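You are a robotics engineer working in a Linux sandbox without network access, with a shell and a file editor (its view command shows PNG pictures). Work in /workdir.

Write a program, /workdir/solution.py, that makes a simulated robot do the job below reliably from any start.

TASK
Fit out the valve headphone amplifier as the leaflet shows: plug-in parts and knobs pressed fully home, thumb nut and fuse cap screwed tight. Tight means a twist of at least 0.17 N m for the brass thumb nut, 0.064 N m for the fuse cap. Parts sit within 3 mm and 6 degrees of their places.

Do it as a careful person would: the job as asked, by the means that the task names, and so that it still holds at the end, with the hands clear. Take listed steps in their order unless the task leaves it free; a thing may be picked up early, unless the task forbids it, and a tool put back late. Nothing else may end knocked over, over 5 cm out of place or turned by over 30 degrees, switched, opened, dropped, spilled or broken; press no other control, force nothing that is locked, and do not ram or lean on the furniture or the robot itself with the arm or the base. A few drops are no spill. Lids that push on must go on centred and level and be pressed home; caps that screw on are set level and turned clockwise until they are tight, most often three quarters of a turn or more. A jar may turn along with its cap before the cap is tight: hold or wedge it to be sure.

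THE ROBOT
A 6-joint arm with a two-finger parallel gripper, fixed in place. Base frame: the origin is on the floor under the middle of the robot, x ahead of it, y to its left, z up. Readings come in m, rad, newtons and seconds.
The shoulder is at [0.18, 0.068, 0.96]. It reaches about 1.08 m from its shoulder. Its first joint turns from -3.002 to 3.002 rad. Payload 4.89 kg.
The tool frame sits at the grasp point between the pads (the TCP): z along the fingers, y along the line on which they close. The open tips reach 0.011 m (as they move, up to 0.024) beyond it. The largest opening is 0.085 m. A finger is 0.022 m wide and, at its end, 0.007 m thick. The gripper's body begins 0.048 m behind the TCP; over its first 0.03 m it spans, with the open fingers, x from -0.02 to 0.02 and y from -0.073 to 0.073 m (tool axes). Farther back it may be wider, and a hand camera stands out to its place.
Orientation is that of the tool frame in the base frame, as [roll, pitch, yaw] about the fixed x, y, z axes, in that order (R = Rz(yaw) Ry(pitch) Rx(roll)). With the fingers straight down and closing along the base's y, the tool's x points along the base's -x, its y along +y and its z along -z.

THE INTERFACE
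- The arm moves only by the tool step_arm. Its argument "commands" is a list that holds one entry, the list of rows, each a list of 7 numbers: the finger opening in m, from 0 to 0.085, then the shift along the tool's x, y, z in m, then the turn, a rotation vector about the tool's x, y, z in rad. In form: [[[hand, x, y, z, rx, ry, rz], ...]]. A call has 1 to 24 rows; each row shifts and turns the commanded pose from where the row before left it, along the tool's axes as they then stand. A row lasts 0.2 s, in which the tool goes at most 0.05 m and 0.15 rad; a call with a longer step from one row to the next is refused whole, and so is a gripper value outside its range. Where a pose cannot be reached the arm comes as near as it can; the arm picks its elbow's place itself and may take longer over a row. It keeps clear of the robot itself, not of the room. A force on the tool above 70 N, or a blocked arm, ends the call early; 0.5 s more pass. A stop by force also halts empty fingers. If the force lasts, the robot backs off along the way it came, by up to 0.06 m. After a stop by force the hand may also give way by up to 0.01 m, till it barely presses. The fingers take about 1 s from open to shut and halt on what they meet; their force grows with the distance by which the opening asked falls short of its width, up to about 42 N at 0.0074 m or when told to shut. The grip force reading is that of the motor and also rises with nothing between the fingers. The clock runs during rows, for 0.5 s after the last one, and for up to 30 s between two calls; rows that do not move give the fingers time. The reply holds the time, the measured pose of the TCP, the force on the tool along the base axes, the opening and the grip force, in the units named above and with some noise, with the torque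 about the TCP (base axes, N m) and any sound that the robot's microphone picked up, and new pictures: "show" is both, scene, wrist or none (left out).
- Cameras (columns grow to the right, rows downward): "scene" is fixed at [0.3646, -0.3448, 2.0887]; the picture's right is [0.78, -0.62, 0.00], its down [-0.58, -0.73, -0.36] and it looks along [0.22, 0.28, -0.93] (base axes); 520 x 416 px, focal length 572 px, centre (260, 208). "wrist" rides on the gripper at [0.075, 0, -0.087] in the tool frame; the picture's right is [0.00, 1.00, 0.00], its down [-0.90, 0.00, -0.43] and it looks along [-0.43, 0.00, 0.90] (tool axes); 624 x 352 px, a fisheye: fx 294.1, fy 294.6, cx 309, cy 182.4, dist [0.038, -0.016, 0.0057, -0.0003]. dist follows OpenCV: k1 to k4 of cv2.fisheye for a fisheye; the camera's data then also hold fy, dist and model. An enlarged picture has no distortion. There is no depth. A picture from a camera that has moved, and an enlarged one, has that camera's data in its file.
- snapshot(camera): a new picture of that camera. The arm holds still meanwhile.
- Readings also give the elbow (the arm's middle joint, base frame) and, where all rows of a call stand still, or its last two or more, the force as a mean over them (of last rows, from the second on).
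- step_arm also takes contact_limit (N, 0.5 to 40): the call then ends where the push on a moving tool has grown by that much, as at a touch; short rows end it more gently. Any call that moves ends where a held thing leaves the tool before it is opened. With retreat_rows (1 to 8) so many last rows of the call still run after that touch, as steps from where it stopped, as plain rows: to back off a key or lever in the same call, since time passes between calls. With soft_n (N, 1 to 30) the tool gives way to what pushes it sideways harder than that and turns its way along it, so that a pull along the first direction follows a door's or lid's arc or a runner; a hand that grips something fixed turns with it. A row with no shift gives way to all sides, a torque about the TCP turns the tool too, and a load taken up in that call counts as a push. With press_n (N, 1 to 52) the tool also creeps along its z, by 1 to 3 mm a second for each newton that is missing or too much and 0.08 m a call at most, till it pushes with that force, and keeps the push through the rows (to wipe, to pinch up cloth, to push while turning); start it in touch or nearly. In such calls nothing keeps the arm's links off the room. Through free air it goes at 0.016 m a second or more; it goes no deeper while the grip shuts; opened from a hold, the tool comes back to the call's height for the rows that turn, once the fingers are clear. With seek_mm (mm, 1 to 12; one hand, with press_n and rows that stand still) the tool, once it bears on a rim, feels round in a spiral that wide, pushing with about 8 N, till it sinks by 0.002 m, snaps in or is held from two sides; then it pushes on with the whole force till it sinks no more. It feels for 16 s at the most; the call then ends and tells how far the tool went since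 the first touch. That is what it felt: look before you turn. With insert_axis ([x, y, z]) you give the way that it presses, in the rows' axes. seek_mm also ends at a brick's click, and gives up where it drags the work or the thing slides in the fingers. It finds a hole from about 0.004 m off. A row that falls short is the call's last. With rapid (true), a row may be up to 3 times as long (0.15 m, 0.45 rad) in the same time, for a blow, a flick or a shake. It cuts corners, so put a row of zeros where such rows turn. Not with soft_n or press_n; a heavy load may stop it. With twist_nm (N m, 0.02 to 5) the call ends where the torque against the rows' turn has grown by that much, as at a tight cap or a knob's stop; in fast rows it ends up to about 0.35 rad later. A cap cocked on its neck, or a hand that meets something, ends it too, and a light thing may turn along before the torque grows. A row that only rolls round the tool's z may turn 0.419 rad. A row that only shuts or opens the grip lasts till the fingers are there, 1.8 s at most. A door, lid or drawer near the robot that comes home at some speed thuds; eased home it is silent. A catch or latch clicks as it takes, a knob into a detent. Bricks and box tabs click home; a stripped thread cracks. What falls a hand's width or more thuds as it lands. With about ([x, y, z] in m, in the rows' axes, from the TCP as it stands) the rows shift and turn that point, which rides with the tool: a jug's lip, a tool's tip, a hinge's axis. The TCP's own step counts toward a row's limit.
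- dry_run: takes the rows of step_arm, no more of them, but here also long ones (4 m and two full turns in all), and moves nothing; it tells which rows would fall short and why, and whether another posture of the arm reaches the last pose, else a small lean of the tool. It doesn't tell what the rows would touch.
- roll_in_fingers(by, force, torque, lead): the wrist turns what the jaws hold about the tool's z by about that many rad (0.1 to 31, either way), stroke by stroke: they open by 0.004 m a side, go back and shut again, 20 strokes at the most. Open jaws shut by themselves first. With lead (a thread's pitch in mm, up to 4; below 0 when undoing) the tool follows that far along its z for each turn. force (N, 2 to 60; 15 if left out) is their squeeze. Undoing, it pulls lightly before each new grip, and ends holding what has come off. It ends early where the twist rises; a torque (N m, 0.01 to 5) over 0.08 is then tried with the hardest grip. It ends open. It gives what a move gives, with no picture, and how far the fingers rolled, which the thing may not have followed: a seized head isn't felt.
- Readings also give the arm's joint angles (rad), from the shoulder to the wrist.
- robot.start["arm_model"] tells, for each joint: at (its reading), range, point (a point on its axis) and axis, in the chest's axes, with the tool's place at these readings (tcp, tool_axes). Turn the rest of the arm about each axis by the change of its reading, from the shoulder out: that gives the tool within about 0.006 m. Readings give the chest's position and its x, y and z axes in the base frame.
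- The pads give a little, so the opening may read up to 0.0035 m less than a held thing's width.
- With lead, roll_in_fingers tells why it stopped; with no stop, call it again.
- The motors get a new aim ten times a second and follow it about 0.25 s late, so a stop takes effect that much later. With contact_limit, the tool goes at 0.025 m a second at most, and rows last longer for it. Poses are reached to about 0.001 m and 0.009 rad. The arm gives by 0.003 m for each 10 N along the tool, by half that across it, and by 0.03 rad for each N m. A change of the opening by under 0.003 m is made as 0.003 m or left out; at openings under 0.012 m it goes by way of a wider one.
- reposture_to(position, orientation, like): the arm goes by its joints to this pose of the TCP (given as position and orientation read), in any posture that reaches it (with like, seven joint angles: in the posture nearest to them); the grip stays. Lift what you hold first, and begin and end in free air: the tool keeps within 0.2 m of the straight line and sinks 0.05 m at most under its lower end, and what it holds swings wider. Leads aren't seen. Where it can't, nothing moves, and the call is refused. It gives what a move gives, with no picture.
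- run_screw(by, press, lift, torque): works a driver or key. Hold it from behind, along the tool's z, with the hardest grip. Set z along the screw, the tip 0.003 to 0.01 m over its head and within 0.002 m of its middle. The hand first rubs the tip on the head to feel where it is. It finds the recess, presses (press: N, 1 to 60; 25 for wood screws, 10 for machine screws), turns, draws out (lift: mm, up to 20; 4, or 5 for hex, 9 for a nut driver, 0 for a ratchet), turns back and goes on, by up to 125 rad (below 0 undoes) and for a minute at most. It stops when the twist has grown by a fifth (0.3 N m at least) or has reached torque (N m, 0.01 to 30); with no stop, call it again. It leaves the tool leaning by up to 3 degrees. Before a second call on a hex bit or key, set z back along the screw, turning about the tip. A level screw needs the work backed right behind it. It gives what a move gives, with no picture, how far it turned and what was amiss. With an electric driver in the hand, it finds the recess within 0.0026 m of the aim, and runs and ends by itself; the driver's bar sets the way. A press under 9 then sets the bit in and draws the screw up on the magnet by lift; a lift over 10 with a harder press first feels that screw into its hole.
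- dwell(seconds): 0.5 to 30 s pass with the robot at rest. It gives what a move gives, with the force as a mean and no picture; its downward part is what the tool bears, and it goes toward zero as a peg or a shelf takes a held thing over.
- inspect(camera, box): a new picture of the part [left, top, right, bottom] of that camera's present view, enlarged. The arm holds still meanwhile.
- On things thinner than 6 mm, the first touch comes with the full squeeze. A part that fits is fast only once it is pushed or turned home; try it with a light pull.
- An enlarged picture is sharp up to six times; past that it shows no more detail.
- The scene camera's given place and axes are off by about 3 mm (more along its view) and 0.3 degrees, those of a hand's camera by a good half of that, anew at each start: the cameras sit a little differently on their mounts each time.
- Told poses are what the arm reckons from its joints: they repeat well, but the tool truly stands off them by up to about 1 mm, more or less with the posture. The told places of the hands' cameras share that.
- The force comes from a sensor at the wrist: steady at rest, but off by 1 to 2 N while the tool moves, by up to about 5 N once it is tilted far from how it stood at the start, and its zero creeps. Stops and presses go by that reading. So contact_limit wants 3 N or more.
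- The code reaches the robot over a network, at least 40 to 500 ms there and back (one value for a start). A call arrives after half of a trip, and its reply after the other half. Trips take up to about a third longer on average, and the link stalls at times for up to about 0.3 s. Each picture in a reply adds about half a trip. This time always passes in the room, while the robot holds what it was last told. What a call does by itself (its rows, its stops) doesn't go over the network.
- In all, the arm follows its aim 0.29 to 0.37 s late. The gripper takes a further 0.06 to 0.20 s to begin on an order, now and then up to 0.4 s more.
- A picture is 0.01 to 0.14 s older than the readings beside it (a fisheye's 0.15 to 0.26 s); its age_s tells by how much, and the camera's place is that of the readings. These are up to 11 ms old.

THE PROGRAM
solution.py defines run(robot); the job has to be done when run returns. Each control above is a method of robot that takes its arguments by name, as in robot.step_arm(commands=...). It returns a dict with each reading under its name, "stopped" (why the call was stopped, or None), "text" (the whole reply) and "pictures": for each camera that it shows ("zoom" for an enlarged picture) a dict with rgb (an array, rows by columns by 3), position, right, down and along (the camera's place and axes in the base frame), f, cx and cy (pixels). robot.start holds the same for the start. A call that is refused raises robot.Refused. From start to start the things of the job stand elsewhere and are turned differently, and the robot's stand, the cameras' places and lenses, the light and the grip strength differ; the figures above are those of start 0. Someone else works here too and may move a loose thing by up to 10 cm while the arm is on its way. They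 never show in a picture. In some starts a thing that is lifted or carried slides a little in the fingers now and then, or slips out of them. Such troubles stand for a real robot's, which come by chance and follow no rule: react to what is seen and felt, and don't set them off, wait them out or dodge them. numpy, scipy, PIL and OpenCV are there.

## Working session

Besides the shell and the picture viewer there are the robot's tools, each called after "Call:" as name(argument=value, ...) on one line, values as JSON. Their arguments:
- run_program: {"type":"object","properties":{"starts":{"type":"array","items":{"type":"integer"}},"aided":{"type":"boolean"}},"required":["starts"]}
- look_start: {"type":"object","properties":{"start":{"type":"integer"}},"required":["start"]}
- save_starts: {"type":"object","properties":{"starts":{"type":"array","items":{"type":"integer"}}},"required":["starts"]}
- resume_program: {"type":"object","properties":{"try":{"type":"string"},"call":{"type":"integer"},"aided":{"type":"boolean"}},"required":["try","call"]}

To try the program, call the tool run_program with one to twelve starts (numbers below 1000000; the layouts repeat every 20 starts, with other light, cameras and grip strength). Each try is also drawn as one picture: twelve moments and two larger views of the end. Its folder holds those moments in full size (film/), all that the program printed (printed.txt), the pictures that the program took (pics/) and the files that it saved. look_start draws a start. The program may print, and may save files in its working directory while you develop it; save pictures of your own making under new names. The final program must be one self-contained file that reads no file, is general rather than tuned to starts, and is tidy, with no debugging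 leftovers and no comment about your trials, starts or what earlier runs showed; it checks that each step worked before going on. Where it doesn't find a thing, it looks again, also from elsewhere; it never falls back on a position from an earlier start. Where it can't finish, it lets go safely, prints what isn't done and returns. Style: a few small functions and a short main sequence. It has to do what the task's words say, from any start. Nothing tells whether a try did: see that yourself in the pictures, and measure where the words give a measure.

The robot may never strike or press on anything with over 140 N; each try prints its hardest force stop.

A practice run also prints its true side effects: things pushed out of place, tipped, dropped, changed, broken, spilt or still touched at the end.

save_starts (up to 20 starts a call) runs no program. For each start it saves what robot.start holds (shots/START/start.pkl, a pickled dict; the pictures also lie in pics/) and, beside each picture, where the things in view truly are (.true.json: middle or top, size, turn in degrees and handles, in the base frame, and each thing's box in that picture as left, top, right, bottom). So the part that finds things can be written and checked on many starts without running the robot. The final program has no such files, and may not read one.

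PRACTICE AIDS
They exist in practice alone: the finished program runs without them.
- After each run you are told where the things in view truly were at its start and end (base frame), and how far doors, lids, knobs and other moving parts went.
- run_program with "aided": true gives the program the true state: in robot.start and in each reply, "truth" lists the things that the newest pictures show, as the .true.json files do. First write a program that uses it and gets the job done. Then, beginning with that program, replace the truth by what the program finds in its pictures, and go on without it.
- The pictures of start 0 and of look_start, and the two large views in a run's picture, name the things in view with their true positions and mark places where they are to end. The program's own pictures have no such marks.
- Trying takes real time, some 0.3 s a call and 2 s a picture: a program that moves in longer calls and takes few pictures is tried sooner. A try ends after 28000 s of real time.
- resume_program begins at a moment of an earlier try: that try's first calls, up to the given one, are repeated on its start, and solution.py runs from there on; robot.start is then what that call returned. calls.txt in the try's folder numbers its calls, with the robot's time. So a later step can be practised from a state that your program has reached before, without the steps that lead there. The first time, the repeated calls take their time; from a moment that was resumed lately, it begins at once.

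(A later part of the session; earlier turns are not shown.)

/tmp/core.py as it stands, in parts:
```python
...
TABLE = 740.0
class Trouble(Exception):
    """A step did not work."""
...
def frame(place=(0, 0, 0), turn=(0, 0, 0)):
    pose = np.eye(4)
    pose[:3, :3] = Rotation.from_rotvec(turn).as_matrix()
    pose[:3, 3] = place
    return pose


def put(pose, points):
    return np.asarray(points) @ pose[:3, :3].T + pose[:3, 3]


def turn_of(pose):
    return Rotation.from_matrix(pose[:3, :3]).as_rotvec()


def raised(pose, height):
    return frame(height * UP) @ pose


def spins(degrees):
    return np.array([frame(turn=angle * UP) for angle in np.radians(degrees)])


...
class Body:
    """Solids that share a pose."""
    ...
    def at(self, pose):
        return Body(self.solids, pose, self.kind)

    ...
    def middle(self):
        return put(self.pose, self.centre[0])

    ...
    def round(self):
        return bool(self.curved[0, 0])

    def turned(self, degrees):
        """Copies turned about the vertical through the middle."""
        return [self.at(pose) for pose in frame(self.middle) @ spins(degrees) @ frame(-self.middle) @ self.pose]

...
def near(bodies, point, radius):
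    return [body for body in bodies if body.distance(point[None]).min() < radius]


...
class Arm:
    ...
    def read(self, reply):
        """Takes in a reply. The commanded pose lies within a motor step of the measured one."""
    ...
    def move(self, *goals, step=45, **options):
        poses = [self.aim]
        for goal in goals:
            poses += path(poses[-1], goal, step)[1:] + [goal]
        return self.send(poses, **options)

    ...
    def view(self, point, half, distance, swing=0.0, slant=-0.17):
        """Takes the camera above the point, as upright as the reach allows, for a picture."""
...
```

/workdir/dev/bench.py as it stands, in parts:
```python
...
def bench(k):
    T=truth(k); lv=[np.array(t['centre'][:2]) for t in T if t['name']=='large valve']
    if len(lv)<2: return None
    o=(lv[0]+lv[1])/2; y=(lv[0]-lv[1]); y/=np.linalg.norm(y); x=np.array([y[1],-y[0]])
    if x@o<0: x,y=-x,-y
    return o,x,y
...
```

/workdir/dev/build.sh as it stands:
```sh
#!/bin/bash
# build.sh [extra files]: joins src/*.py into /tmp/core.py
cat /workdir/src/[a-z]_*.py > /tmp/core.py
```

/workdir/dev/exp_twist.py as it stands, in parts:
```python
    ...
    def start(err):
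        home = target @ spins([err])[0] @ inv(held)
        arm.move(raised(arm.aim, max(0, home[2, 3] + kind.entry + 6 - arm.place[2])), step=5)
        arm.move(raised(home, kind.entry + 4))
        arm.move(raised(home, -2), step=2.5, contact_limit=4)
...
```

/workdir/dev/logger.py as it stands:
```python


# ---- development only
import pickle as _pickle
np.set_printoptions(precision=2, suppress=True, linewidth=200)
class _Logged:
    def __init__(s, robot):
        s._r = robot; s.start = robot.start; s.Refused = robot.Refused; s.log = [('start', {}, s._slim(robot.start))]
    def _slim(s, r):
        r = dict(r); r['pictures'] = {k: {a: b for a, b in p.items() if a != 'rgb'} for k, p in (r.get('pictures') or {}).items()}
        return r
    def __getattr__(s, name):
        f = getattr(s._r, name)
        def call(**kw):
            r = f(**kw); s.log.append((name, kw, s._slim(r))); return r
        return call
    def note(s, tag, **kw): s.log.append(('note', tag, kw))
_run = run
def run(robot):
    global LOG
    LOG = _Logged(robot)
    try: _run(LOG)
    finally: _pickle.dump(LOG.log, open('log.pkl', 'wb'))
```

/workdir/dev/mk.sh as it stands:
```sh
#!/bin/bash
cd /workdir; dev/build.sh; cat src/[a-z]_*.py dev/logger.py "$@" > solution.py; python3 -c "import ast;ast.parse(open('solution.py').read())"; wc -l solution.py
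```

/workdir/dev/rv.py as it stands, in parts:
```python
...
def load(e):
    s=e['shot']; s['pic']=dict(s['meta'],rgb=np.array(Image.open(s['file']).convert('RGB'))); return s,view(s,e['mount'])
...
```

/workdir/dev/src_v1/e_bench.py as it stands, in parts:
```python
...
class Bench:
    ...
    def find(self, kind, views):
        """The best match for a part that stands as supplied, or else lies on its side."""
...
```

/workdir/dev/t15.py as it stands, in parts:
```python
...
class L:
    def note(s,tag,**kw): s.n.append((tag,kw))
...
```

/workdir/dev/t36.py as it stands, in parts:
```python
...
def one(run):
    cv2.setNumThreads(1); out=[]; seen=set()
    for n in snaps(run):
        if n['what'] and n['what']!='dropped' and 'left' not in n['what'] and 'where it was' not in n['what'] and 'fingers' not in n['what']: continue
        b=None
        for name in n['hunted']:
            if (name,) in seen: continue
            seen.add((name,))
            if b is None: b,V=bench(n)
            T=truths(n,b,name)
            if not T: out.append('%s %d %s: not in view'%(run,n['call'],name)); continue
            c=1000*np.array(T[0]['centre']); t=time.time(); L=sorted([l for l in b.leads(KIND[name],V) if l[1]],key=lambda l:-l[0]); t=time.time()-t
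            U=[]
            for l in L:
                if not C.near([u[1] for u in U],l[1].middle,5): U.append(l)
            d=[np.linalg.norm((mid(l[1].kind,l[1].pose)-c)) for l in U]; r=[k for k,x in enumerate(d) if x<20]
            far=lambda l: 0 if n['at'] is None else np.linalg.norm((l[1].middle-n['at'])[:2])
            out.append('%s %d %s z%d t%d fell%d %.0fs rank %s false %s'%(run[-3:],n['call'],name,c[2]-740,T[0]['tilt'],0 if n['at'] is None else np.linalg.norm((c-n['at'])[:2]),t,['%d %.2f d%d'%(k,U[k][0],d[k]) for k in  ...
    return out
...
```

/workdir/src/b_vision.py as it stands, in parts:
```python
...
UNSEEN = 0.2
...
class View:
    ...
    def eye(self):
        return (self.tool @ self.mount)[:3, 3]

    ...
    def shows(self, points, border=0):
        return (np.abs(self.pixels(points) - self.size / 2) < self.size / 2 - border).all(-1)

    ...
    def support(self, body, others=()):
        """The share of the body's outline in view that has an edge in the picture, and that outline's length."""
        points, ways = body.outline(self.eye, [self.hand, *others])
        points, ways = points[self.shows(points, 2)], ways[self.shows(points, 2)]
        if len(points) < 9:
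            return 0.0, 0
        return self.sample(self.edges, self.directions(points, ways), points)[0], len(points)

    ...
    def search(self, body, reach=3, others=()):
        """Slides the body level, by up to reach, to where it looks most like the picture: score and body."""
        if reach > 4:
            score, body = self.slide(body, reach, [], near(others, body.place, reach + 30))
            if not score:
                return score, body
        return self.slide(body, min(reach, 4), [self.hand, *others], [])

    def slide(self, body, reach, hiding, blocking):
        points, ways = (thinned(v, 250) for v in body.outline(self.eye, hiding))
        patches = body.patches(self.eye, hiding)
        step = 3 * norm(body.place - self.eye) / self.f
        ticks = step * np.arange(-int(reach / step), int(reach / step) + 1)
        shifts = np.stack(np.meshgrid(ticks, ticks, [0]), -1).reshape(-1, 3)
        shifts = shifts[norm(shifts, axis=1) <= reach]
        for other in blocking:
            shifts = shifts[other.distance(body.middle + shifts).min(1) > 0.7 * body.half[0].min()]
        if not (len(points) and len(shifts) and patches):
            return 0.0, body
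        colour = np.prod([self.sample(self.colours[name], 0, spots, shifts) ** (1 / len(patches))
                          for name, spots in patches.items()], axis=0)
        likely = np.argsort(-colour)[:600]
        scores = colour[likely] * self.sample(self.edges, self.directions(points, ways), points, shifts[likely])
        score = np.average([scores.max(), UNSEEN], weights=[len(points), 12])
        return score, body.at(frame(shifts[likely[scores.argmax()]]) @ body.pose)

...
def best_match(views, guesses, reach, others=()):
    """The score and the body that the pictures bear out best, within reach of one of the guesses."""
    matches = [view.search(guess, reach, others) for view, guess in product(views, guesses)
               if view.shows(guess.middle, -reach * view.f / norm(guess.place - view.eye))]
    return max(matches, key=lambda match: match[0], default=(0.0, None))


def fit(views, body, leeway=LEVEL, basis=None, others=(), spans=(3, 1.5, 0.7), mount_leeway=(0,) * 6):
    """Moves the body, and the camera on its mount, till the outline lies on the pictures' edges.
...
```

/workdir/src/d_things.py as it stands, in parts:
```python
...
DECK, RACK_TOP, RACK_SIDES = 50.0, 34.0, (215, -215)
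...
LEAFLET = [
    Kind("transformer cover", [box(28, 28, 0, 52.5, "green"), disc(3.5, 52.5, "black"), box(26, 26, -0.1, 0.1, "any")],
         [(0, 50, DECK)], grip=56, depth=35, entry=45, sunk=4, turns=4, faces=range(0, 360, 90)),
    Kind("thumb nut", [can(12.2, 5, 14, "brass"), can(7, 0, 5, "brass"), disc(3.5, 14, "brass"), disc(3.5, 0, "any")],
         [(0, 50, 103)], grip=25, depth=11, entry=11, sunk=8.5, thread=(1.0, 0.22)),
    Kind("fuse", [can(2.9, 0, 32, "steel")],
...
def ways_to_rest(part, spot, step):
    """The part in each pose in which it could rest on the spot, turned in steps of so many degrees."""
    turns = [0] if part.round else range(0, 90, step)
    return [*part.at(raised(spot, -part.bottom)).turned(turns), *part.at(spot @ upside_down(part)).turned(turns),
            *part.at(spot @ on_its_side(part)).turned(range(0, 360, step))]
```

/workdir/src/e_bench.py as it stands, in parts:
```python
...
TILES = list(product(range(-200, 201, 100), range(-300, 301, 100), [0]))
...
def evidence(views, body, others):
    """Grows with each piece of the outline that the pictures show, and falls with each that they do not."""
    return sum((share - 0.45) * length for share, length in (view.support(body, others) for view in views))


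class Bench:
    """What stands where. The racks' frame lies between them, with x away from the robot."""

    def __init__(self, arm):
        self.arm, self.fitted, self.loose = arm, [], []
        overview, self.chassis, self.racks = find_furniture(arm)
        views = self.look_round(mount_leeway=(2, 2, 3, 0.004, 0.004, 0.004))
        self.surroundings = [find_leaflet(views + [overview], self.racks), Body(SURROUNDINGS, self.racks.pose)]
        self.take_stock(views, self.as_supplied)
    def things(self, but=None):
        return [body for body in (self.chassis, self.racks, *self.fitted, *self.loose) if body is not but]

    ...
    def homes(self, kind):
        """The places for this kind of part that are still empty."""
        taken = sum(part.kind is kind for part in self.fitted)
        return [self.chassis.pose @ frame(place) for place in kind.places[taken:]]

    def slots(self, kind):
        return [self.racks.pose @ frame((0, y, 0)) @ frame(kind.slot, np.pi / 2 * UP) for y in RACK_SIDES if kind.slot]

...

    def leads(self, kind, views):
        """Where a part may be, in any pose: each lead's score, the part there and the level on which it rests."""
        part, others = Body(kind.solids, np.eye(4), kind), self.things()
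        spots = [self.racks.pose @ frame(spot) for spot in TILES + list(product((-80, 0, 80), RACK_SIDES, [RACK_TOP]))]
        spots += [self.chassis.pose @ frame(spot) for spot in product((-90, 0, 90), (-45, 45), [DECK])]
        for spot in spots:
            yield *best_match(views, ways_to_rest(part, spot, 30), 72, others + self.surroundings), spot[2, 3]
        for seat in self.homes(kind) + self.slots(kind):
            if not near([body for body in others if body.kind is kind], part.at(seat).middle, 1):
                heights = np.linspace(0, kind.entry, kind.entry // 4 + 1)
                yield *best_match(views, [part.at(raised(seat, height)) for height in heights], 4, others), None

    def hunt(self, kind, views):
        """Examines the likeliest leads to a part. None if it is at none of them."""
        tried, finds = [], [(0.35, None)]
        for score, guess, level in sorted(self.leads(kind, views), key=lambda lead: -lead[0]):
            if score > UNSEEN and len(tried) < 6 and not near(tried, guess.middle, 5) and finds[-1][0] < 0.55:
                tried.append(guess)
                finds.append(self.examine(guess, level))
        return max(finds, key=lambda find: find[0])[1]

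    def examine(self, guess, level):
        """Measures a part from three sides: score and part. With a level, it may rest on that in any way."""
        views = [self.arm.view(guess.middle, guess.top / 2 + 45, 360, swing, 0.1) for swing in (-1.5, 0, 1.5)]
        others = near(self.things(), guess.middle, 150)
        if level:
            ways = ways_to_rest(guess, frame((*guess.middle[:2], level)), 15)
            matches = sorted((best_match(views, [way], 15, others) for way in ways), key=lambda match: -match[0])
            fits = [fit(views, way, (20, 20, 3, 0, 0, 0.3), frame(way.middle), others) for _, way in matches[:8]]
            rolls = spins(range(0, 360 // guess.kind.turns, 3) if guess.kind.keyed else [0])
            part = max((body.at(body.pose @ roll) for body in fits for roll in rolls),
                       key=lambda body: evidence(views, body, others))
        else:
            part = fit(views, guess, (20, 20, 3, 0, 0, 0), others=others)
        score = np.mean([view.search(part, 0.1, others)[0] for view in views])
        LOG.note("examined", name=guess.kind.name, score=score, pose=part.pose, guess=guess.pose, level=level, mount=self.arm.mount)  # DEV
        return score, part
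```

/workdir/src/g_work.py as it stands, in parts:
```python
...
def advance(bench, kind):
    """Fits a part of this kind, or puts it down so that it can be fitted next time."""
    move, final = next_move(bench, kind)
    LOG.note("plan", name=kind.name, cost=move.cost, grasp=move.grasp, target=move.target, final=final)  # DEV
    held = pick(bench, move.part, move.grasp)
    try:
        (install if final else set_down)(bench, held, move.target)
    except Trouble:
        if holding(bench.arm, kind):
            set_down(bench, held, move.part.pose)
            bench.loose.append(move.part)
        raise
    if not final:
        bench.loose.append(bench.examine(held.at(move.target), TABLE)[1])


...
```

View /tmp/m.png

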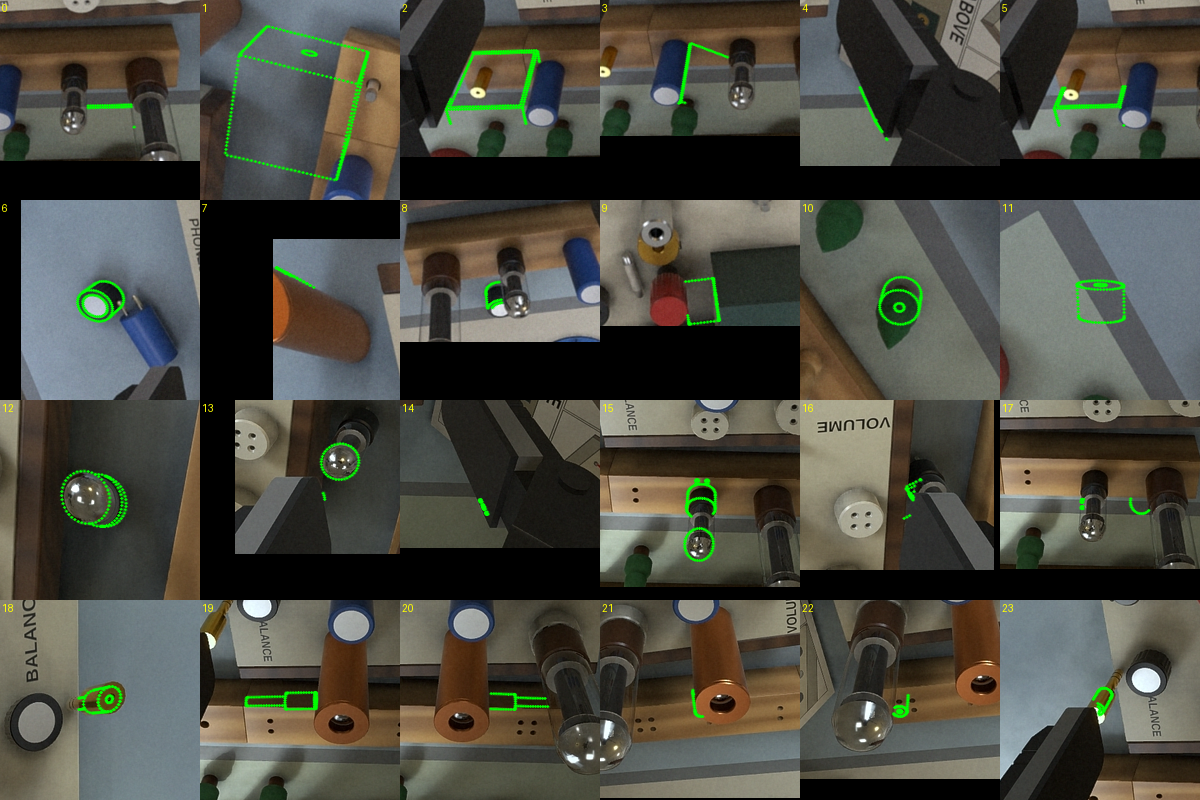

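```bash
cd /workdir; cp -r src dev/src_v4; python3 - <<'E'
p='src/b_vision.py'; s=open(p).read()
s=s.replace("> 0.7 * body.half[0].min()]","> 0.7 * body.half[0].min() * body.round]")
open(p,'w').write(s)
p='src/e_bench.py'; s=open(p).read()
s=s.replace('''class Bench:''','''def overall(views, body, others):
    """The body's score over all the pictures, each counting by how much of it it shows."""
    lengths = [view.support(body, others)[1] for view in views]
    scores = [length and view.search(body, 3, others)[0] for view, length in zip(views, lengths)]
    return np.average([*scores, UNSEEN], weights=[*lengths, 30])


class Bench:''')
old=s[s.index("    def leads("):]
new='''    def leads(self, kind, views):
        """Where a part may be: for each lead, the part there and the other poses that it could have."""
        part, others = Body(kind.solids, np.eye(4), kind), self.things() + self.surroundings
        spots = [self.racks.pose @ frame(spot) for spot in TILES + list(product((-80, 0, 80), RACK_SIDES, [RACK_TOP]))]
        spots += [self.chassis.pose @ frame(spot) for spot in product((-90, 0, 90), (-45, 45), [DECK])]
        for spot in spots:
            ways = ways_to_rest(part, spot, 30) if part.round else part.at(spot).turned(range(0, 90, 6))
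            for guess in filter(None, (best_match([view], ways, 72, others)[1] for view in views)):
                yield guess, ways_to_rest(part, frame((*guess.middle[:2], spot[2, 3])), 15)
        for seat in self.homes(kind) + self.slots(kind):
            if not near([body for body in others if body.kind is kind], part.at(seat).middle, 1):
                heights = np.linspace(0, kind.entry, kind.entry // 4 + 1)
                guess = best_match(views, [part.at(raised(seat, height)) for height in heights], 4, others)[1]
                yield from [(guess, [guess])] if guess else []

    def hunt(self, kind, views):
        """Examines the likeliest leads to a part. None if it is at none of them."""
        tried, finds, others = [], [(0.4, None)], self.things() + self.surroundings
        for guess, ways in sorted(self.leads(kind, views), key=lambda lead: -overall(views, lead[0], others)):
            if len(tried) < 5 and not near(tried, guess.middle, 5) and finds[-1][0] < 0.55:
                tried.append(guess)
                finds.append(self.examine(ways))
        return max(finds, key=lambda find: find[0])[1]

    def examine(self, ways):
        """Measures from three sides a part that rests in about one of these ways: score and part."""
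        guess, kind = ways[0], ways[0].kind
        views = [self.arm.view(guess.middle, guess.top / 2 + 45, 360, swing, 0.1) for swing in (-1.5, 0, 1.5)]
        others = near(self.things(), guess.middle, 150)
        matches = sorted((best_match(views, [way], 15, others) for way in ways), key=lambda match: -match[0])
        fits = []
        for _, way in matches[:8]:
            tip = 0.05 * (way.lying or not way.round)
            body = fit(views, way, (20, 20, 3, tip, tip, 6 * tip), frame(way.middle), others, (kind.grip / 6, 3, 1.5, 0.7))
            rolls = range(0, 360 // kind.turns, 3) if kind.keyed and way.lying else [0]
            fits += [body.at(pose) for pose in body.pose @ spins(rolls)]
        part = max(fits, key=lambda body: evidence(views, body, others))
        LOG.note("examined", name=kind.name, score=overall(views, part, others), pose=part.pose, ways=[way.pose for way in ways], mount=self.arm.mount)  # DEV
        return overall(views, part, others), part
'''
s=s.replace(old,new)
open(p,'w').write(s)
p='src/g_work.py'; s=open(p).read()
s=s.replace("bench.examine(held.at(move.target), TABLE)[1]","bench.examine([held.at(move.target)])[1]")
open(p,'w').write(s)
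E
dev/build.sh; cd dev; sed -i 's/L=sorted(\[l for l in b.leads(KIND\[name\],V) if l\[1\]\],key=lambda l:-l\[0\])/O=b.things()+b.surroundings; L=sorted([(C.overall(V,l[0],O),l[0]) for l in b.leads(KIND[name],V)],key=lambda l:-l[0])/' t36.py; (OMP_NUM_THREADS=1 python3 t36.py 020 019_start13[1357] 016_start11[1357] > /tmp/t36.txt 2>&1 &) ; sleep 575; cat /tmp/t36.txt
```

```text
140 99 fuse cap z12 t0 fell0 44s rank ['0 0.76 d1'] false 0.44@472 0.25@239 0.21@321 0.15@362
140 188 small valve z34 t0 fell1 62s rank ['0 0.63 d2'] false 0.52@337 0.48@339 0.48@17 0.48@19
140 347 knob z9 t0 fell3 46s rank ['0 0.80 d0'] false 0.60@381 0.58@280 0.53@287 0.51@394
140 429 jack adapter z76 t0 fell0 46s rank ['0 0.65 d0'] false 0.41@310 0.41@318 0.38@176 0.38@318
141 62 valve screen z38 t0 fell109 54s rank ['0 0.40 d1'] false 0.39@255 0.32@236 0.32@242 0.31@209
141 62 thumb nut z13 t90 fell119 45s rank ['0 0.52 d1'] false 0.40@234 0.37@271 0.37@244 0.36@243
141 503 small valve z34 t0 fell0 66s rank ['0 0.56 d0'] false 0.45@19 0.44@369 0.43@104 0.41@15
141 644 large valve z75 t0 fell0 62s rank ['0 0.54 d1'] false 0.35@129 0.34@422 0.33@606 0.33@216
142 97 fuse cap z12 t0 fell0 37s rank ['0 0.74 d0'] false 0.46@322 0.23@232 0.19@35 0.18@20
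142 186 small valve z34 t0 fell0 68s rank ['0 0.58 d1'] false 0.45@17 0.43@19 0.42@154 0.40@104
142 333 knob z9 t0 fell0 49s rank ['0 0.78 d1'] false 0.58@289 0.44@313 0.44@206 0.42@209
142 415 jack adapter z6 t90 fell29 53s rank ['0 0.56 d1'] false 0.43@230 0.39@141 0.39@312 0.38@164
```

```bash
sleep 560; tail -n +13 /tmp/t36.txt; pgrep -f t36.py | wc -l
```

```text
143 45 transformer cover z76 t0 fell55 68s rank ['0 0.64 d1'] false 0.33@189 0.31@329 0.28@189 0.27@181
143 416 thumb nut z57 t0 fell9 51s rank ['0 0.70 d0'] false 0.41@219 0.41@234 0.37@239 0.36@223
143 708 fuse cap z12 t0 fell60 42s rank ['0 0.65 d1'] false 0.32@55 0.18@73 0.17@354
143 791 knob z9 t0 fell188 46s rank ['0 0.79 d1'] false 0.62@112 0.49@242 0.48@268 0.45@215
143 791 capacitor z13 t90 fell152 53s rank ['0 0.55 d4'] false 0.25@295 0.24@178 0.23@425 0.21@588
143 1109 small valve z97 t0 fell2 65s rank ['1 0.53 d5'] false 0.55@288 0.50@290 0.45@16 0.44@316
143 1342 jack adapter z30 t0 fell1 44s rank ['0 0.72 d3'] false 0.54@514 0.53@225 0.38@511 0.36@181
144 62 thumb nut z57 t0 fell1 53s rank ['0 0.76 d0'] false 0.40@127 0.39@145 0.37@310 0.35@319
144 115 fuse z53 t90 fell19 36s rank ['0 0.57 d18'] false 0.57@196 0.48@228 0.48@156 0.47@189
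144 452 fuse cap z62 t0 fell4 45s rank ['0 0.76 d0'] false 0.40@376 0.27@109 0.20@239 0.18@19
144 560 small valve z11 t92 fell36 66s rank ['0 0.58 d12'] false 0.58@378 0.57@374 0.56@379 0.54@75
147 62 thumb nut z41 t0 fell1 54s rank ['0 0.60 d1'] false 0.35@403 0.35@18 0.33@399 0.33@436
147 131 fuse cap z11 t90 fell32 46s rank ['0 0.59 d1'] false 0.44@256 0.29@38 0.15@51
147 259 capacitor z13 t90 fell132 64s rank ['0 0.53 d0'] false 0.25@164 0.23@129 0.22@267 0.20@157
147 464 knob z59 t0 fell2 52s rank ['0 0.80 d0'] false 0.53@343 0.52@310 0.51@287 0.48@246
131 19 capacitor z46 t90 fell0 60s rank ['0 0.40 d3'] false 0.23@0 0.21@0 0.20@0 0.18@0
133 19 capacitor z46 t90 fell0 62s rank ['0 0.47 d10'] false 0.25@0 0.19@0 0.18@0 0.18@0
135 19 capacitor z46 t90 fell0 61s rank ['0 0.53 d0'] false 0.21@0 0.21@0 0.19@0 0.19@0
137 19 capacitor z46 t90 fell0 56s rank ['0 0.44 d12'] false 0.42@0 0.30@0 0.25@0 0.23@0
111 19 capacitor z46 t90 fell0 55s rank ['0 0.42 d10'] false 0.26@0 0.20@0 0.20@0 0.20@0
113 19 capacitor z46 t90 fell0 59s rank ['0 0.48 d10'] false 0.18@0 0.18@0 0.17@0 0.16@0
113 672 small valve z68 t0 fell422 73s rank ['0 0.66 d0'] false 0.42@180 0.42@394 0.40@136 0.40@194
115 19 capacitor z46 t90 fell0 62s rank ['0 0.57 d1'] false 0.26@0 0.24@0 0.22@0 0.21@0
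117 19 capacitor z46 t90 fell0 59s rank ['0 0.44 d9'] false 0.25@0 0.24@0 0.24@0 0.21@0
117 584 large valve z75 t0 fell5 69s rank ['0 0.50 d5'] false 0.44@187 0.40@233 0.36@450 0.35@234
0
```

```bash
cd /workdir; cat > dev/inj_cover.py <<'E'


# ---- development only: lets go of the cover on the way, again and again
_travel, _fit_all, _state = travel, fit_all, {'n': 0}
ATTEMPTS = 8
def travel(bench, goal, load=None):
    arm = bench.arm
    if 'rng' not in _state:
        _state['rng'] = np.random.default_rng(int(1e6 * abs(arm.robot.start['pictures']['scene']['position'][0])))
    if not load or _state['n'] >= 3 or norm(goal[:2, 3] - bench.homes(load.kind)[0][:2, 3]) > 60:
        return _travel(bench, goal, load)
    _state['n'] += 1
    send = arm.send
    def short(poses, **kw):
        arm.send = send
        k = max(2, int(_state['rng'].uniform(0.1, 0.85) * len(poses))); poses = poses[:k + 3]
        steps = [inv(a) @ b for a, b in zip(poses, poses[1:])]
        rows = [[0.0 if i < k - 1 else 0.061, *(s[:3, 3] / 1000).tolist(), *turn_of(s).tolist()] for i, s in enumerate(steps)]
        arm.aim = None
        if len(rows) > 24: arm.read(arm.robot.step_arm(commands=[rows[:-24]]))
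        arm.read(arm.robot.step_arm(commands=[rows[-24:]]))
        LOG.note('inject', what='drop at %s' % put(inv(bench.racks.pose), arm.place).round())
        raise Trouble('dropped')
    arm.send = short
    _travel(bench, goal, load)
def fit_all(bench, kind):
    if kind is LEAFLET[0]: _fit_all(bench, kind)
E
dev/mk.sh dev/inj_cover.py
```

```text
1206 solution.py
```

Call:
run_program(starts=[145,146,148,149,150,152,154,156], aided=true)

```text
start 145: the program ran to its end; ended at 776 s after 237 calls; force stops 0; side effects: none; picture: runs/021_start145/film.png
truly, at the start (base frame, m): amplifier chassis middle [0.754, 0.021, 0.797], turned 4.0 degrees; valve screen middle [0.806, 0.335, 0.778], turned -177.0 degrees; valve screen middle [0.638, 0.287, 0.778], turned 154.0 degrees; transformer cover middle [0.616, 0.202, 0.766], turned 164.0 degrees; large valve middle [0.87, 0.24, 0.815], turned -90.0 degrees; small valve middle [0.81, 0.24, 0.796], turned -90.0 degrees; capacitor middle [0.752, 0.24, 0.791], turned -90.0 degrees; control knob middle [0.823, -0.246, 0.749], turned -49.0 degrees; large valve middle [0.87, -0.19, 0.815], turned -90.0 degrees; small valve middle [0.81, -0.19, 0.796], turned -90.0 degrees; capacitor middle [0.752, -0.19, 0.791], turned -90.0 degrees; control knob middle [0.571, 0.097, 0.749], turned 151.0 degrees; brass thumb nut middle [0.693, -0.11, 0.747], turned -70.0 degrees; fuse cap middle [0.807, -0.114, 0.752], turned 170.0 degrees; jack adapter middle [0.695, -0.19, 0.77], turned -90.0 degrees
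truly, at the end (base frame, m): amplifier chassis middle [0.754, 0.021, 0.797], turned 4.0 degrees; valve screen middle [0.806, 0.335, 0.778], turned -177.0 degrees; valve screen middle [0.638, 0.287, 0.778], turned 154.0 degrees; transformer cover middle [0.897, 0.172, 0.768], turned -87.0 degrees; large valve middle [0.87, 0.24, 0.815], turned -90.0 degrees; small valve middle [0.81, 0.24, 0.796], turned -90.0 degrees; capacitor middle [0.752, 0.24, 0.791], turned -90.0 degrees; control knob middle [0.823, -0.246, 0.749], turned -49.0 degrees; large valve middle [0.87, -0.19, 0.815], turned -90.0 degrees; small valve middle [0.81, -0.19, 0.796], turned -90.0 degrees; capacitor middle [0.752, -0.19, 0.791], turned -90.0 degrees; control knob middle [0.571, 0.097, 0.749], turned 151.0 degrees; brass thumb nut middle [0.693, -0.11, 0.747], turned -70.0 degrees; fuse cap middle [0.807, -0.114, 0.752], turned 170.0 degrees; jack adapter middle [0.695, -0.19, 0.77], turned -90.0 degrees; amplifier leaflet middle [1.025, 0.047, 0.873], turned -88.0 degrees
transformer cover: dropped
transformer cover: dropped
transformer cover: it is not to be reached
transformer cover: it is not to be reached
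transformer cover: it is not to be reached
transformer cover: it is not to be reached
transformer cover: it is not to be reached
transformer cover: it is not to be reached
Stopped, as the transformer cover cannot be fitted. Not done: transformer cover, thumb nut, fuse, fuse cap, capacitor, small valve, valve screen, large valve, knob, jack adapter.

start 146: the program ran to its end; ended at 562 s after 209 calls; force stops 0; side effects: none; picture: runs/021_start146/film.png
truly, at the start (base frame, m): amplifier chassis middle [0.764, -0.103, 0.797], turned -90.0 degrees; valve screen middle [0.897, 0.202, 0.778], turned 118.0 degrees; valve screen middle [0.83, 0.09, 0.778], turned -9.0 degrees; transformer cover middle [0.602, -0.061, 0.766], turned 90.0 degrees; fuse middle [0.645, 0.14, 0.778], turned -90.0 degrees; large valve middle [0.82, 0.14, 0.815], turned -90.0 degrees; small valve middle [0.76, 0.14, 0.796], turned -90.0 degrees; capacitor middle [0.702, 0.14, 0.791], turned -90.0 degrees; control knob middle [0.749, -0.381, 0.749], turned -16.0 degrees; large valve middle [0.82, -0.29, 0.815], turned -90.0 degrees; small valve middle [0.76, -0.29, 0.796], turned -90.0 degrees; capacitor middle [0.702, -0.29, 0.791], turned -90.0 degrees; control knob middle [0.547, -0.282, 0.749], turned 72.0 degrees; brass thumb nut middle [0.553, 0.072, 0.747], turned 1.0 degrees; fuse cap middle [0.842, -0.403, 0.752], turned -8.0 degrees; jack adapter middle [0.645, -0.29, 0.77], turned -90.0 degrees
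truly, at the end (base frame, m): amplifier chassis middle [0.764, -0.103, 0.797], turned -90.0 degrees; valve screen middle [0.897, 0.202, 0.778], turned 118.0 degrees; valve screen middle [0.83, 0.09, 0.778], turned -9.0 degrees; transformer cover middle [0.814, -0.104, 0.816], turned -180.0 degrees; fuse middle [0.645, 0.14, 0.778], turned -90.0 degrees; large valve middle [0.82, 0.14, 0.815], turned -90.0 degrees; small valve middle [0.76, 0.14, 0.796], turned -90.0 degrees; capacitor middle [0.702, 0.14, 0.791], turned -90.0 degrees; control knob middle [0.749, -0.381, 0.749], turned -16.0 degrees; large valve middle [0.82, -0.29, 0.815], turned -90.0 degrees; small valve middle [0.76, -0.29, 0.796], turned -90.0 degrees; capacitor middle [0.702, -0.29, 0.791], turned -90.0 degrees; control knob middle [0.547, -0.282, 0.749], turned 72.0 degrees; brass thumb nut middle [0.553, 0.072, 0.747], turned 1.0 degrees; fuse cap middle [0.842, -0.403, 0.752], turned -8.0 degrees; jack adapter middle [0.645, -0.29, 0.77], turned -90.0 degrees
transformer cover: dropped
transformer cover: dropped
transformer cover: it is not to be seen
transformer cover: dropped

start 148: the program ran to its end; ended at 1327 s after 470 calls; force stops 0; side effects: none; picture: runs/021_start148/film.png
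truly, at the start (base frame, m): amplifier chassis middle [0.489, -0.499, 0.797], turned -143.0 degrees; valve screen middle [0.451, -0.234, 0.778], turned -109.0 degrees; valve screen middle [0.572, -0.177, 0.778], turned -94.0 degrees; transformer cover middle [0.73, -0.337, 0.766], turned -116.0 degrees; large valve middle [0.679, -0.41, 0.815], turned -135.0 degrees; small valve middle [0.636, -0.368, 0.796], turned -135.0 degrees; capacitor middle [0.595, -0.327, 0.791], turned -135.0 degrees; control knob middle [0.285, -0.711, 0.749], turned -159.0 degrees; large valve middle [0.375, -0.714, 0.815], turned -135.0 degrees; small valve middle [0.332, -0.672, 0.796], turned -135.0 degrees; capacitor middle [0.291, -0.631, 0.791], turned -135.0 degrees; control knob middle [0.253, -0.475, 0.749], turned -92.0 degrees; brass thumb nut middle [0.233, -0.532, 0.747], turned -122.0 degrees; fuse cap middle [0.365, -0.645, 0.752], turned -10.0 degrees; jack adapter middle [0.251, -0.59, 0.77], turned -135.0 degrees; peg tier middle [0.668, -0.095, 0.756], turned -135.0 degrees
truly, at the end (base frame, m): amplifier chassis middle [0.489, -0.499, 0.797], turned -143.0 degrees; valve screen middle [0.451, -0.234, 0.778], turned -109.0 degrees; valve screen middle [0.572, -0.177, 0.778], turned -94.0 degrees; transformer cover middle [0.629, -0.436, 0.816], turned 159.0 degrees; fuse middle [0.555, -0.286, 0.778], turned -135.0 degrees; large valve middle [0.684, -0.406, 0.817], turned -135.0 degrees; small valve middle [0.636, -0.368, 0.796], turned -135.0 degrees; capacitor middle [0.595, -0.327, 0.791], turned -135.0 degrees; control knob middle [0.285, -0.711, 0.749], turned -159.0 degrees; large valve middle [0.375, -0.714, 0.815], turned -135.0 degrees; small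 valve middle [0.332, -0.672, 0.796], turned -135.0 degrees; capacitor middle [0.291, -0.631, 0.791], turned -135.0 degrees; control knob middle [0.253, -0.475, 0.749], turned -92.0 degrees; brass thumb nut middle [0.233, -0.532, 0.747], turned -122.0 degrees; fuse cap middle [0.365, -0.645, 0.752], turned -10.0 degrees; jack adapter middle [0.251, -0.59, 0.77], turned -135.0 degrees
transformer cover: dropped
transformer cover: it is not where it was
transformer cover: it is not where it was
transformer cover: it is not to be reached
transformer cover: it is not where it was
transformer cover: it is not where it was
transformer cover: it is not where it was
transformer cover: it is not where it was
Stopped, as the transformer cover cannot be fitted. Not done: transformer cover, thumb nut, fuse, fuse cap, capacitor, small valve, valve screen, large valve, knob, jack adapter.

start 149: the program ran to its end; ended at 1231 s after 449 calls; force stops 0; side effects: none; picture: runs/021_start149/film.png
truly, at the start (base frame, m): amplifier chassis middle [0.522, 0.426, 0.797], turned -42.0 degrees; valve screen middle [0.385, 0.363, 0.778], turned -142.0 degrees; valve screen middle [0.416, 0.261, 0.778], turned -80.0 degrees; transformer cover middle [0.19, 0.499, 0.766], turned -133.0 degrees; fuse middle [0.286, 0.484, 0.778], turned -45.0 degrees; large valve middle [0.41, 0.608, 0.815], turned -45.0 degrees; small valve middle [0.368, 0.566, 0.796], turned -45.0 degrees; capacitor middle [0.327, 0.525, 0.791], turned -45.0 degrees; control knob middle [0.679, 0.187, 0.749], turned -125.0 degrees; large valve middle [0.714, 0.304, 0.815], turned -45.0 degrees; small valve middle [0.672, 0.262, 0.796], turned -45.0 degrees; capacitor middle [0.631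, 0.221, 0.791], turned -45.0 degrees; control knob middle [0.519, 0.178, 0.749], turned 7.0 degrees; brass thumb nut middle [0.245, 0.402, 0.747], turned 25.0 degrees; fuse cap middle [0.306, 0.424, 0.752], turned 27.0 degrees; jack adapter middle [0.59, 0.18, 0.77], turned -45.0 degrees
truly, at the end (base frame, m): amplifier chassis middle [0.522, 0.426, 0.797], turned -42.0 degrees; valve screen middle [0.385, 0.363, 0.778], turned -142.0 degrees; valve screen middle [0.416, 0.261, 0.778], turned -80.0 degrees; transformer cover middle [0.346, 0.46, 0.785], turned -103.0 degrees; fuse middle [0.286, 0.484, 0.778], turned -45.0 degrees; large valve middle [0.41, 0.608, 0.815], turned -45.0 degrees; small valve middle [0.368, 0.566, 0.796], turned -45.0 degrees; capacitor middle [0.327, 0.524, 0.791], turned -44.0 degrees; control knob middle [0.679, 0.187, 0.749], turned -125.0 degrees; large valve middle [0.714, 0.304, 0.815], turned -45.0 degrees; small valve middle [0.672, 0.262, 0.796], turned -45.0 degrees; capacitor middle [0.631, 0.221, 0.791], turned -45.0 degrees; control knob middle [0.519, 0.178, 0.749], turned 7.0 degrees; brass thumb nut middle [0.245, 0.402, 0.747], turned 25.0 degrees; fuse cap middle [0.306, 0.424, 0.752], turned 27.0 degrees; jack adapter middle [0.59, 0.18, 0.77], turned -45.0 degrees
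transformer cover: dropped
transformer cover: it is not to be seen
transformer cover: it is not to be seen
transformer cover: it is not to be seen
transformer cover: it is not to be seen
transformer cover: it is not to be seen
transformer cover: it is not to be seen
transformer cover: it is not to be seen
Stopped, as the transformer cover cannot be fitted. Not done: transformer cover, thumb nut, fuse, fuse cap, capacitor, small valve, valve screen, large valve, knob, jack adapter.

start 150: the program ran to its end; ended at 1015 s after 372 calls; force stops 0; side effects: am cover on the floor; picture: runs/021_start150/film.png
truly, at the start (base frame, m): amplifier chassis middle [0.4, -0.614, 0.797], turned -140.0 degrees; valve screen middle [0.271, -0.429, 0.778], turned -128.0 degrees; valve screen middle [0.221, -0.575, 0.778], turned -47.0 degrees; transformer cover middle [0.422, -0.284, 0.766], turned 163.0 degrees; large valve middle [0.573, -0.516, 0.815], turned -135.0 degrees; small valve middle [0.53, -0.474, 0.796], turned -135.0 degrees; capacitor middle [0.489, -0.433, 0.791], turned -135.0 degrees; control knob middle [0.28, -0.501, 0.749], turned 85.0 degrees; large valve middle [0.269, -0.82, 0.815], turned -135.0 degrees; small valve middle [0.226, -0.778, 0.796], turned -135.0 degrees; capacitor middle [0.185, -0.737, 0.791], turned -135.0 degrees; control knob middle [0.181, -0.655, 0.749], turned -124.0 degrees; brass thumb nut middle [0.221, -0.465, 0.747], turned 102.0 degrees; fuse cap middle [0.202, -0.891, 0.752], turned -36.0 degrees; jack adapter middle [0.145, -0.697, 0.77], turned -135.0 degrees; pillar middle [0.011, -0.824, 0.83], turned -135.0 degrees
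truly, at the end (base frame, m): amplifier chassis middle [0.4, -0.614, 0.797], turned -140.0 degrees; valve screen middle [0.271, -0.429, 0.778], turned -128.0 degrees; valve screen middle [0.221, -0.575, 0.778], turned -47.0 degrees; large valve middle [0.573, -0.516, 0.815], turned -135.0 degrees; small valve middle [0.53, -0.474, 0.796], turned -135.0 degrees; capacitor middle [0.489, -0.433, 0.791], turned -135.0 degrees; control knob middle [0.28, -0.501, 0.749], turned 85.0 degrees; large valve middle [0.269, -0.82, 0.815], turned -135.0 degrees; small valve middle [0.226, -0.778, 0.796], turned -135.0 degrees; capacitor middle [0.185, -0.737, 0.791], turned -135.0 degrees; control knob middle [0.181, -0.655, 0.749], turned -124.0 degrees; brass thumb nut middle [0.221, -0.465, 0.747], turned 102.0 degrees; fuse cap middle [0.202, -0.891, 0.752], turned -36.0 degrees; jack adapter middle [0.145, -0.697, 0.77], turned -135.0 degrees; turntable middle [0.134, -0.948, 0.848], turned -135.0 degrees; pillar middle [0.053, -0.866, 0.83], turned -135.0 degrees
transformer cover: dropped
transformer cover: dropped
transformer cover: dropped
transformer cover: it is not to be seen
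transformer cover: it is not to be seen
transformer cover: it is not to be seen
transformer cover: it is not to be seen
Stopped, as the transformer cover cannot be fitted. Not done: transformer cover, thumb nut, fuse, fuse cap, capacitor, small valve, valve screen, large valve, knob, jack adapter.

start 152: the program ran to its end; ended at 1172 s after 425 calls; force stops 0; side effects: am cover on the floor; picture: runs/021_start152/film.png
truly, at the start (base frame, m): amplifier chassis middle [0.479, -0.676, 0.797], turned 48.0 degrees; valve screen middle [0.647, -0.406, 0.778], turned 111.0 degrees; valve screen middle [0.785, -0.524, 0.778], turned -161.0 degrees; transformer cover middle [0.454, -0.421, 0.766], turned 119.0 degrees; fuse middle [0.555, -0.428, 0.778], turned -135.0 degrees; large valve middle [0.679, -0.552, 0.815], turned -135.0 degrees; small valve middle [0.636, -0.509, 0.796], turned -135.0 degrees; capacitor middle [0.595, -0.468, 0.791], turned -135.0 degrees; control knob middle [0.275, -0.671, 0.749], turned 64.0 degrees; large valve middle [0.375, -0.856, 0.815], turned -135.0 degrees; small valve middle [0.332, -0.813, 0.796], turned -135.0 degrees; capacitor middle [0.291, -0.772, 0.791], turned -135.0 degrees; control knob middle [0.308, -0.525, 0.749], turned -111.0 degrees; brass thumb nut middle [0.188, -0.753, 0.747], turned -79.0 degrees; fuse cap middle [0.369, -0.59, 0.752], turned 121.0 degrees; jack adapter middle [0.251, -0.732, 0.77], turned -135.0 degrees
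truly, at the end (base frame, m): amplifier chassis middle [0.479, -0.676, 0.797], turned 48.0 degrees; valve screen middle [0.647, -0.406, 0.778], turned 111.0 degrees; valve screen middle [0.785, -0.524, 0.778], turned -161.0 degrees; fuse middle [0.555, -0.428, 0.778], turned -135.0 degrees; large valve middle [0.679, -0.552, 0.815], turned -135.0 degrees; small valve middle [0.636, -0.509, 0.796], turned -135.0 degrees; capacitor middle [0.595, -0.468, 0.791], turned -135.0 degrees; control knob middle [0.275, -0.671, 0.749], turned 64.0 degrees; large valve middle [0.375, -0.856, 0.815], turned -135.0 degrees; small valve middle [0.332, -0.813, 0.796], turned -135.0 degrees; capacitor middle [0.291, -0.772, 0.791], turned -135.0 degrees; control knob middle [0.308, -0.525, 0.749], turned -111.0 degrees; brass thumb nut middle [0.188, -0.753, 0.747], turned -79.0 degrees; fuse cap middle [0.369, -0.59, 0.752], turned 121.0 degrees; jack adapter middle [0.251, -0.732, 0.77], turned -135.0 degrees; amplifier leaflet middle [0.58, -0.886, 0.873], turned -136.0 degrees
transformer cover: dropped
transformer cover: dropped
transformer cover: it is not to be seen
transformer cover: it is not to be seen
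transformer cover: it is not to be seen
transformer cover: it is not to be seen
transformer cover: it is not to be seen
transformer cover: it is not to be seen
Stopped, as the transformer cover cannot be fitted. Not done: transformer cover, thumb nut, fuse, fuse cap, capacitor, small valve, valve screen, large valve, knob, jack adapter.

start 154: the program ran to its end; ended at 1520 s after 510 calls; force stops 0; side effects: am cover on the floor; picture: runs/021_start154/film.png
truly, at the start (base frame, m): amplifier chassis middle [0.427, -0.548, 0.797], turned -138.0 degrees; valve screen middle [0.381, -0.405, 0.778], turned 158.0 degrees; valve screen middle [0.596, -0.303, 0.778], turned 170.0 degrees; transformer cover middle [0.515, -0.21, 0.766], turned -157.0 degrees; large valve middle [0.643, -0.445, 0.815], turned -135.0 degrees; small valve middle [0.601, -0.403, 0.796], turned -135.0 degrees; capacitor middle [0.56, -0.362, 0.791], turned -135.0 degrees; control knob middle [0.313, -0.426, 0.749], turned 61.0 degrees; large valve middle [0.339, -0.75, 0.815], turned -135.0 degrees; small valve middle [0.297, -0.707, 0.796], turned -135.0 degrees; capacitor middle [0.256, -0.666, 0.791], turned -135.0 degrees; control knob middle [0.43, -0.259, 0.749], turned -56.0 degrees; brass thumb nut middle [0.144, -0.578, 0.747], turned 159.0 degrees; fuse cap middle [0.358, -0.842, 0.752], turned 64.0 degrees; jack adapter middle [0.216, -0.626, 0.77], turned -135.0 degrees; pillar middle [0.081, -0.753, 0.83], turned -135.0 degrees
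truly, at the end (base frame, m): amplifier chassis middle [0.427, -0.548, 0.797], turned -138.0 degrees; valve screen middle [0.381, -0.405, 0.778], turned 158.0 degrees; valve screen middle [0.596, -0.303, 0.778], turned 170.0 degrees; large valve middle [0.643, -0.445, 0.815], turned -135.0 degrees; small valve middle [0.601, -0.403, 0.796], turned -135.0 degrees; capacitor middle [0.56, -0.362, 0.791], turned -135.0 degrees; control knob middle [0.313, -0.426, 0.749], turned 61.0 degrees; large valve middle [0.339, -0.75, 0.815], turned -135.0 degrees; small valve middle [0.297, -0.707, 0.796], turned -135.0 degrees; capacitor middle [0.256, -0.666, 0.791], turned -135.0 degrees; control knob middle [0.409, -0.243, 0.749], turned -57.0 degrees; brass thumb nut middle [0.144, -0.578, 0.747], turned 159.0 degrees; fuse cap middle [0.358, -0.842, 0.752], turned 64.0 degrees; jack adapter middle [0.216, -0.626, 0.77], turned -135.0 degrees; pillar middle [0.124, -0.796, 0.83], turned -135.0 degrees; pillar middle [0.081, -0.753, 0.83], turned -135.0 degrees
transformer cover: dropped
transformer cover: it is not where it was
transformer cover: it is not where it was
transformer cover: dropped
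transformer cover: it is not to be seen
transformer cover: it is not to be seen
transformer cover: it is not to be seen
transformer cover: it is not to be seen
Stopped, as the transformer cover cannot be fitted. Not done: transformer cover, thumb nut, fuse, fuse cap, capacitor, small valve, valve screen, large valve, knob, jack adapter.

start 156: the program ran to its end; ended at 1151 s after 446 calls; force stops 0; side effects: none; picture: runs/021_start156/film.png
truly, at the start (base frame, m): amplifier chassis middle [0.366, 0.672, 0.797], turned -49.0 degrees; valve screen middle [0.224, 0.967, 0.778], turned 131.0 degrees; valve screen middle [0.323, 0.506, 0.778], turned -175.0 degrees; transformer cover middle [0.084, 0.836, 0.766], turned -171.0 degrees; fuse middle [0.145, 0.767, 0.778], turned -45.0 degrees; large valve middle [0.269, 0.891, 0.815], turned -45.0 degrees; small valve middle [0.226, 0.849, 0.796], turned -45.0 degrees; capacitor middle [0.185, 0.808, 0.791], turned -45.0 degrees; control knob middle [0.097, 0.693, 0.749], turned -50.0 degrees; large valve middle [0.573, 0.587, 0.815], turned -45.0 degrees; small valve middle [0.53, 0.544, 0.796], turned -45.0 degrees; capacitor middle [0.489, 0.503, 0.791], turned -45.0 degrees; control knob middle [0.17, 0.598, 0.749], turned -31.0 degrees; brass thumb nut middle [0.262, 0.528, 0.747], turned -58.0 degrees; fuse cap middle [0.534, 0.451, 0.752], turned 82.0 degrees; jack adapter middle [0.449, 0.463, 0.77], turned -45.0 degrees
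truly, at the end (base frame, m): amplifier chassis middle [0.366, 0.672, 0.797], turned -49.0 degrees; valve screen middle [0.224, 0.967, 0.778], turned 131.0 degrees; valve screen middle [0.323, 0.506, 0.778], turned -175.0 degrees; transformer cover middle [-0.077, 0.836, 0.772], turned -44.0 degrees; large valve middle [0.269, 0.891, 0.815], turned -45.0 degrees; small valve middle [0.226, 0.849, 0.796], turned -45.0 degrees; capacitor middle [0.185, 0.808, 0.791], turned -45.0 degrees; control knob middle [0.097, 0.693, 0.749], turned -50.0 degrees; large valve middle [0.573, 0.587, 0.815], turned -45.0 degrees; small valve middle [0.53, 0.544, 0.796], turned -45.0 degrees; capacitor middle [0.489, 0.503, 0.791], turned -45.0 degrees; control knob middle [0.17, 0.598, 0.749], turned -31.0 degrees; brass thumb nut middle [0.262, 0.528, 0.747], turned -58.0 degrees; fuse cap middle [0.534, 0.451, 0.752], turned 82.0 degrees; jack adapter middle [0.449, 0.463, 0.77], turned -45.0 degrees; pillar middle [0.576, 0.329, 0.83], turned -45.0 degrees
transformer cover: dropped
transformer cover: it is not to be seen
transformer cover: it is not to be seen
transformer cover: it is not to be seen
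transformer cover: it is not to be seen
transformer cover: it is not to be seen
transformer cover: it is not to be seen
transformer cover: it is not to be seen
Stopped, as the transformer cover cannot be fitted. Not done: transformer cover, thumb nut, fuse, fuse cap, capacitor, small valve, valve screen, large valve, knob, jack adapter.
```

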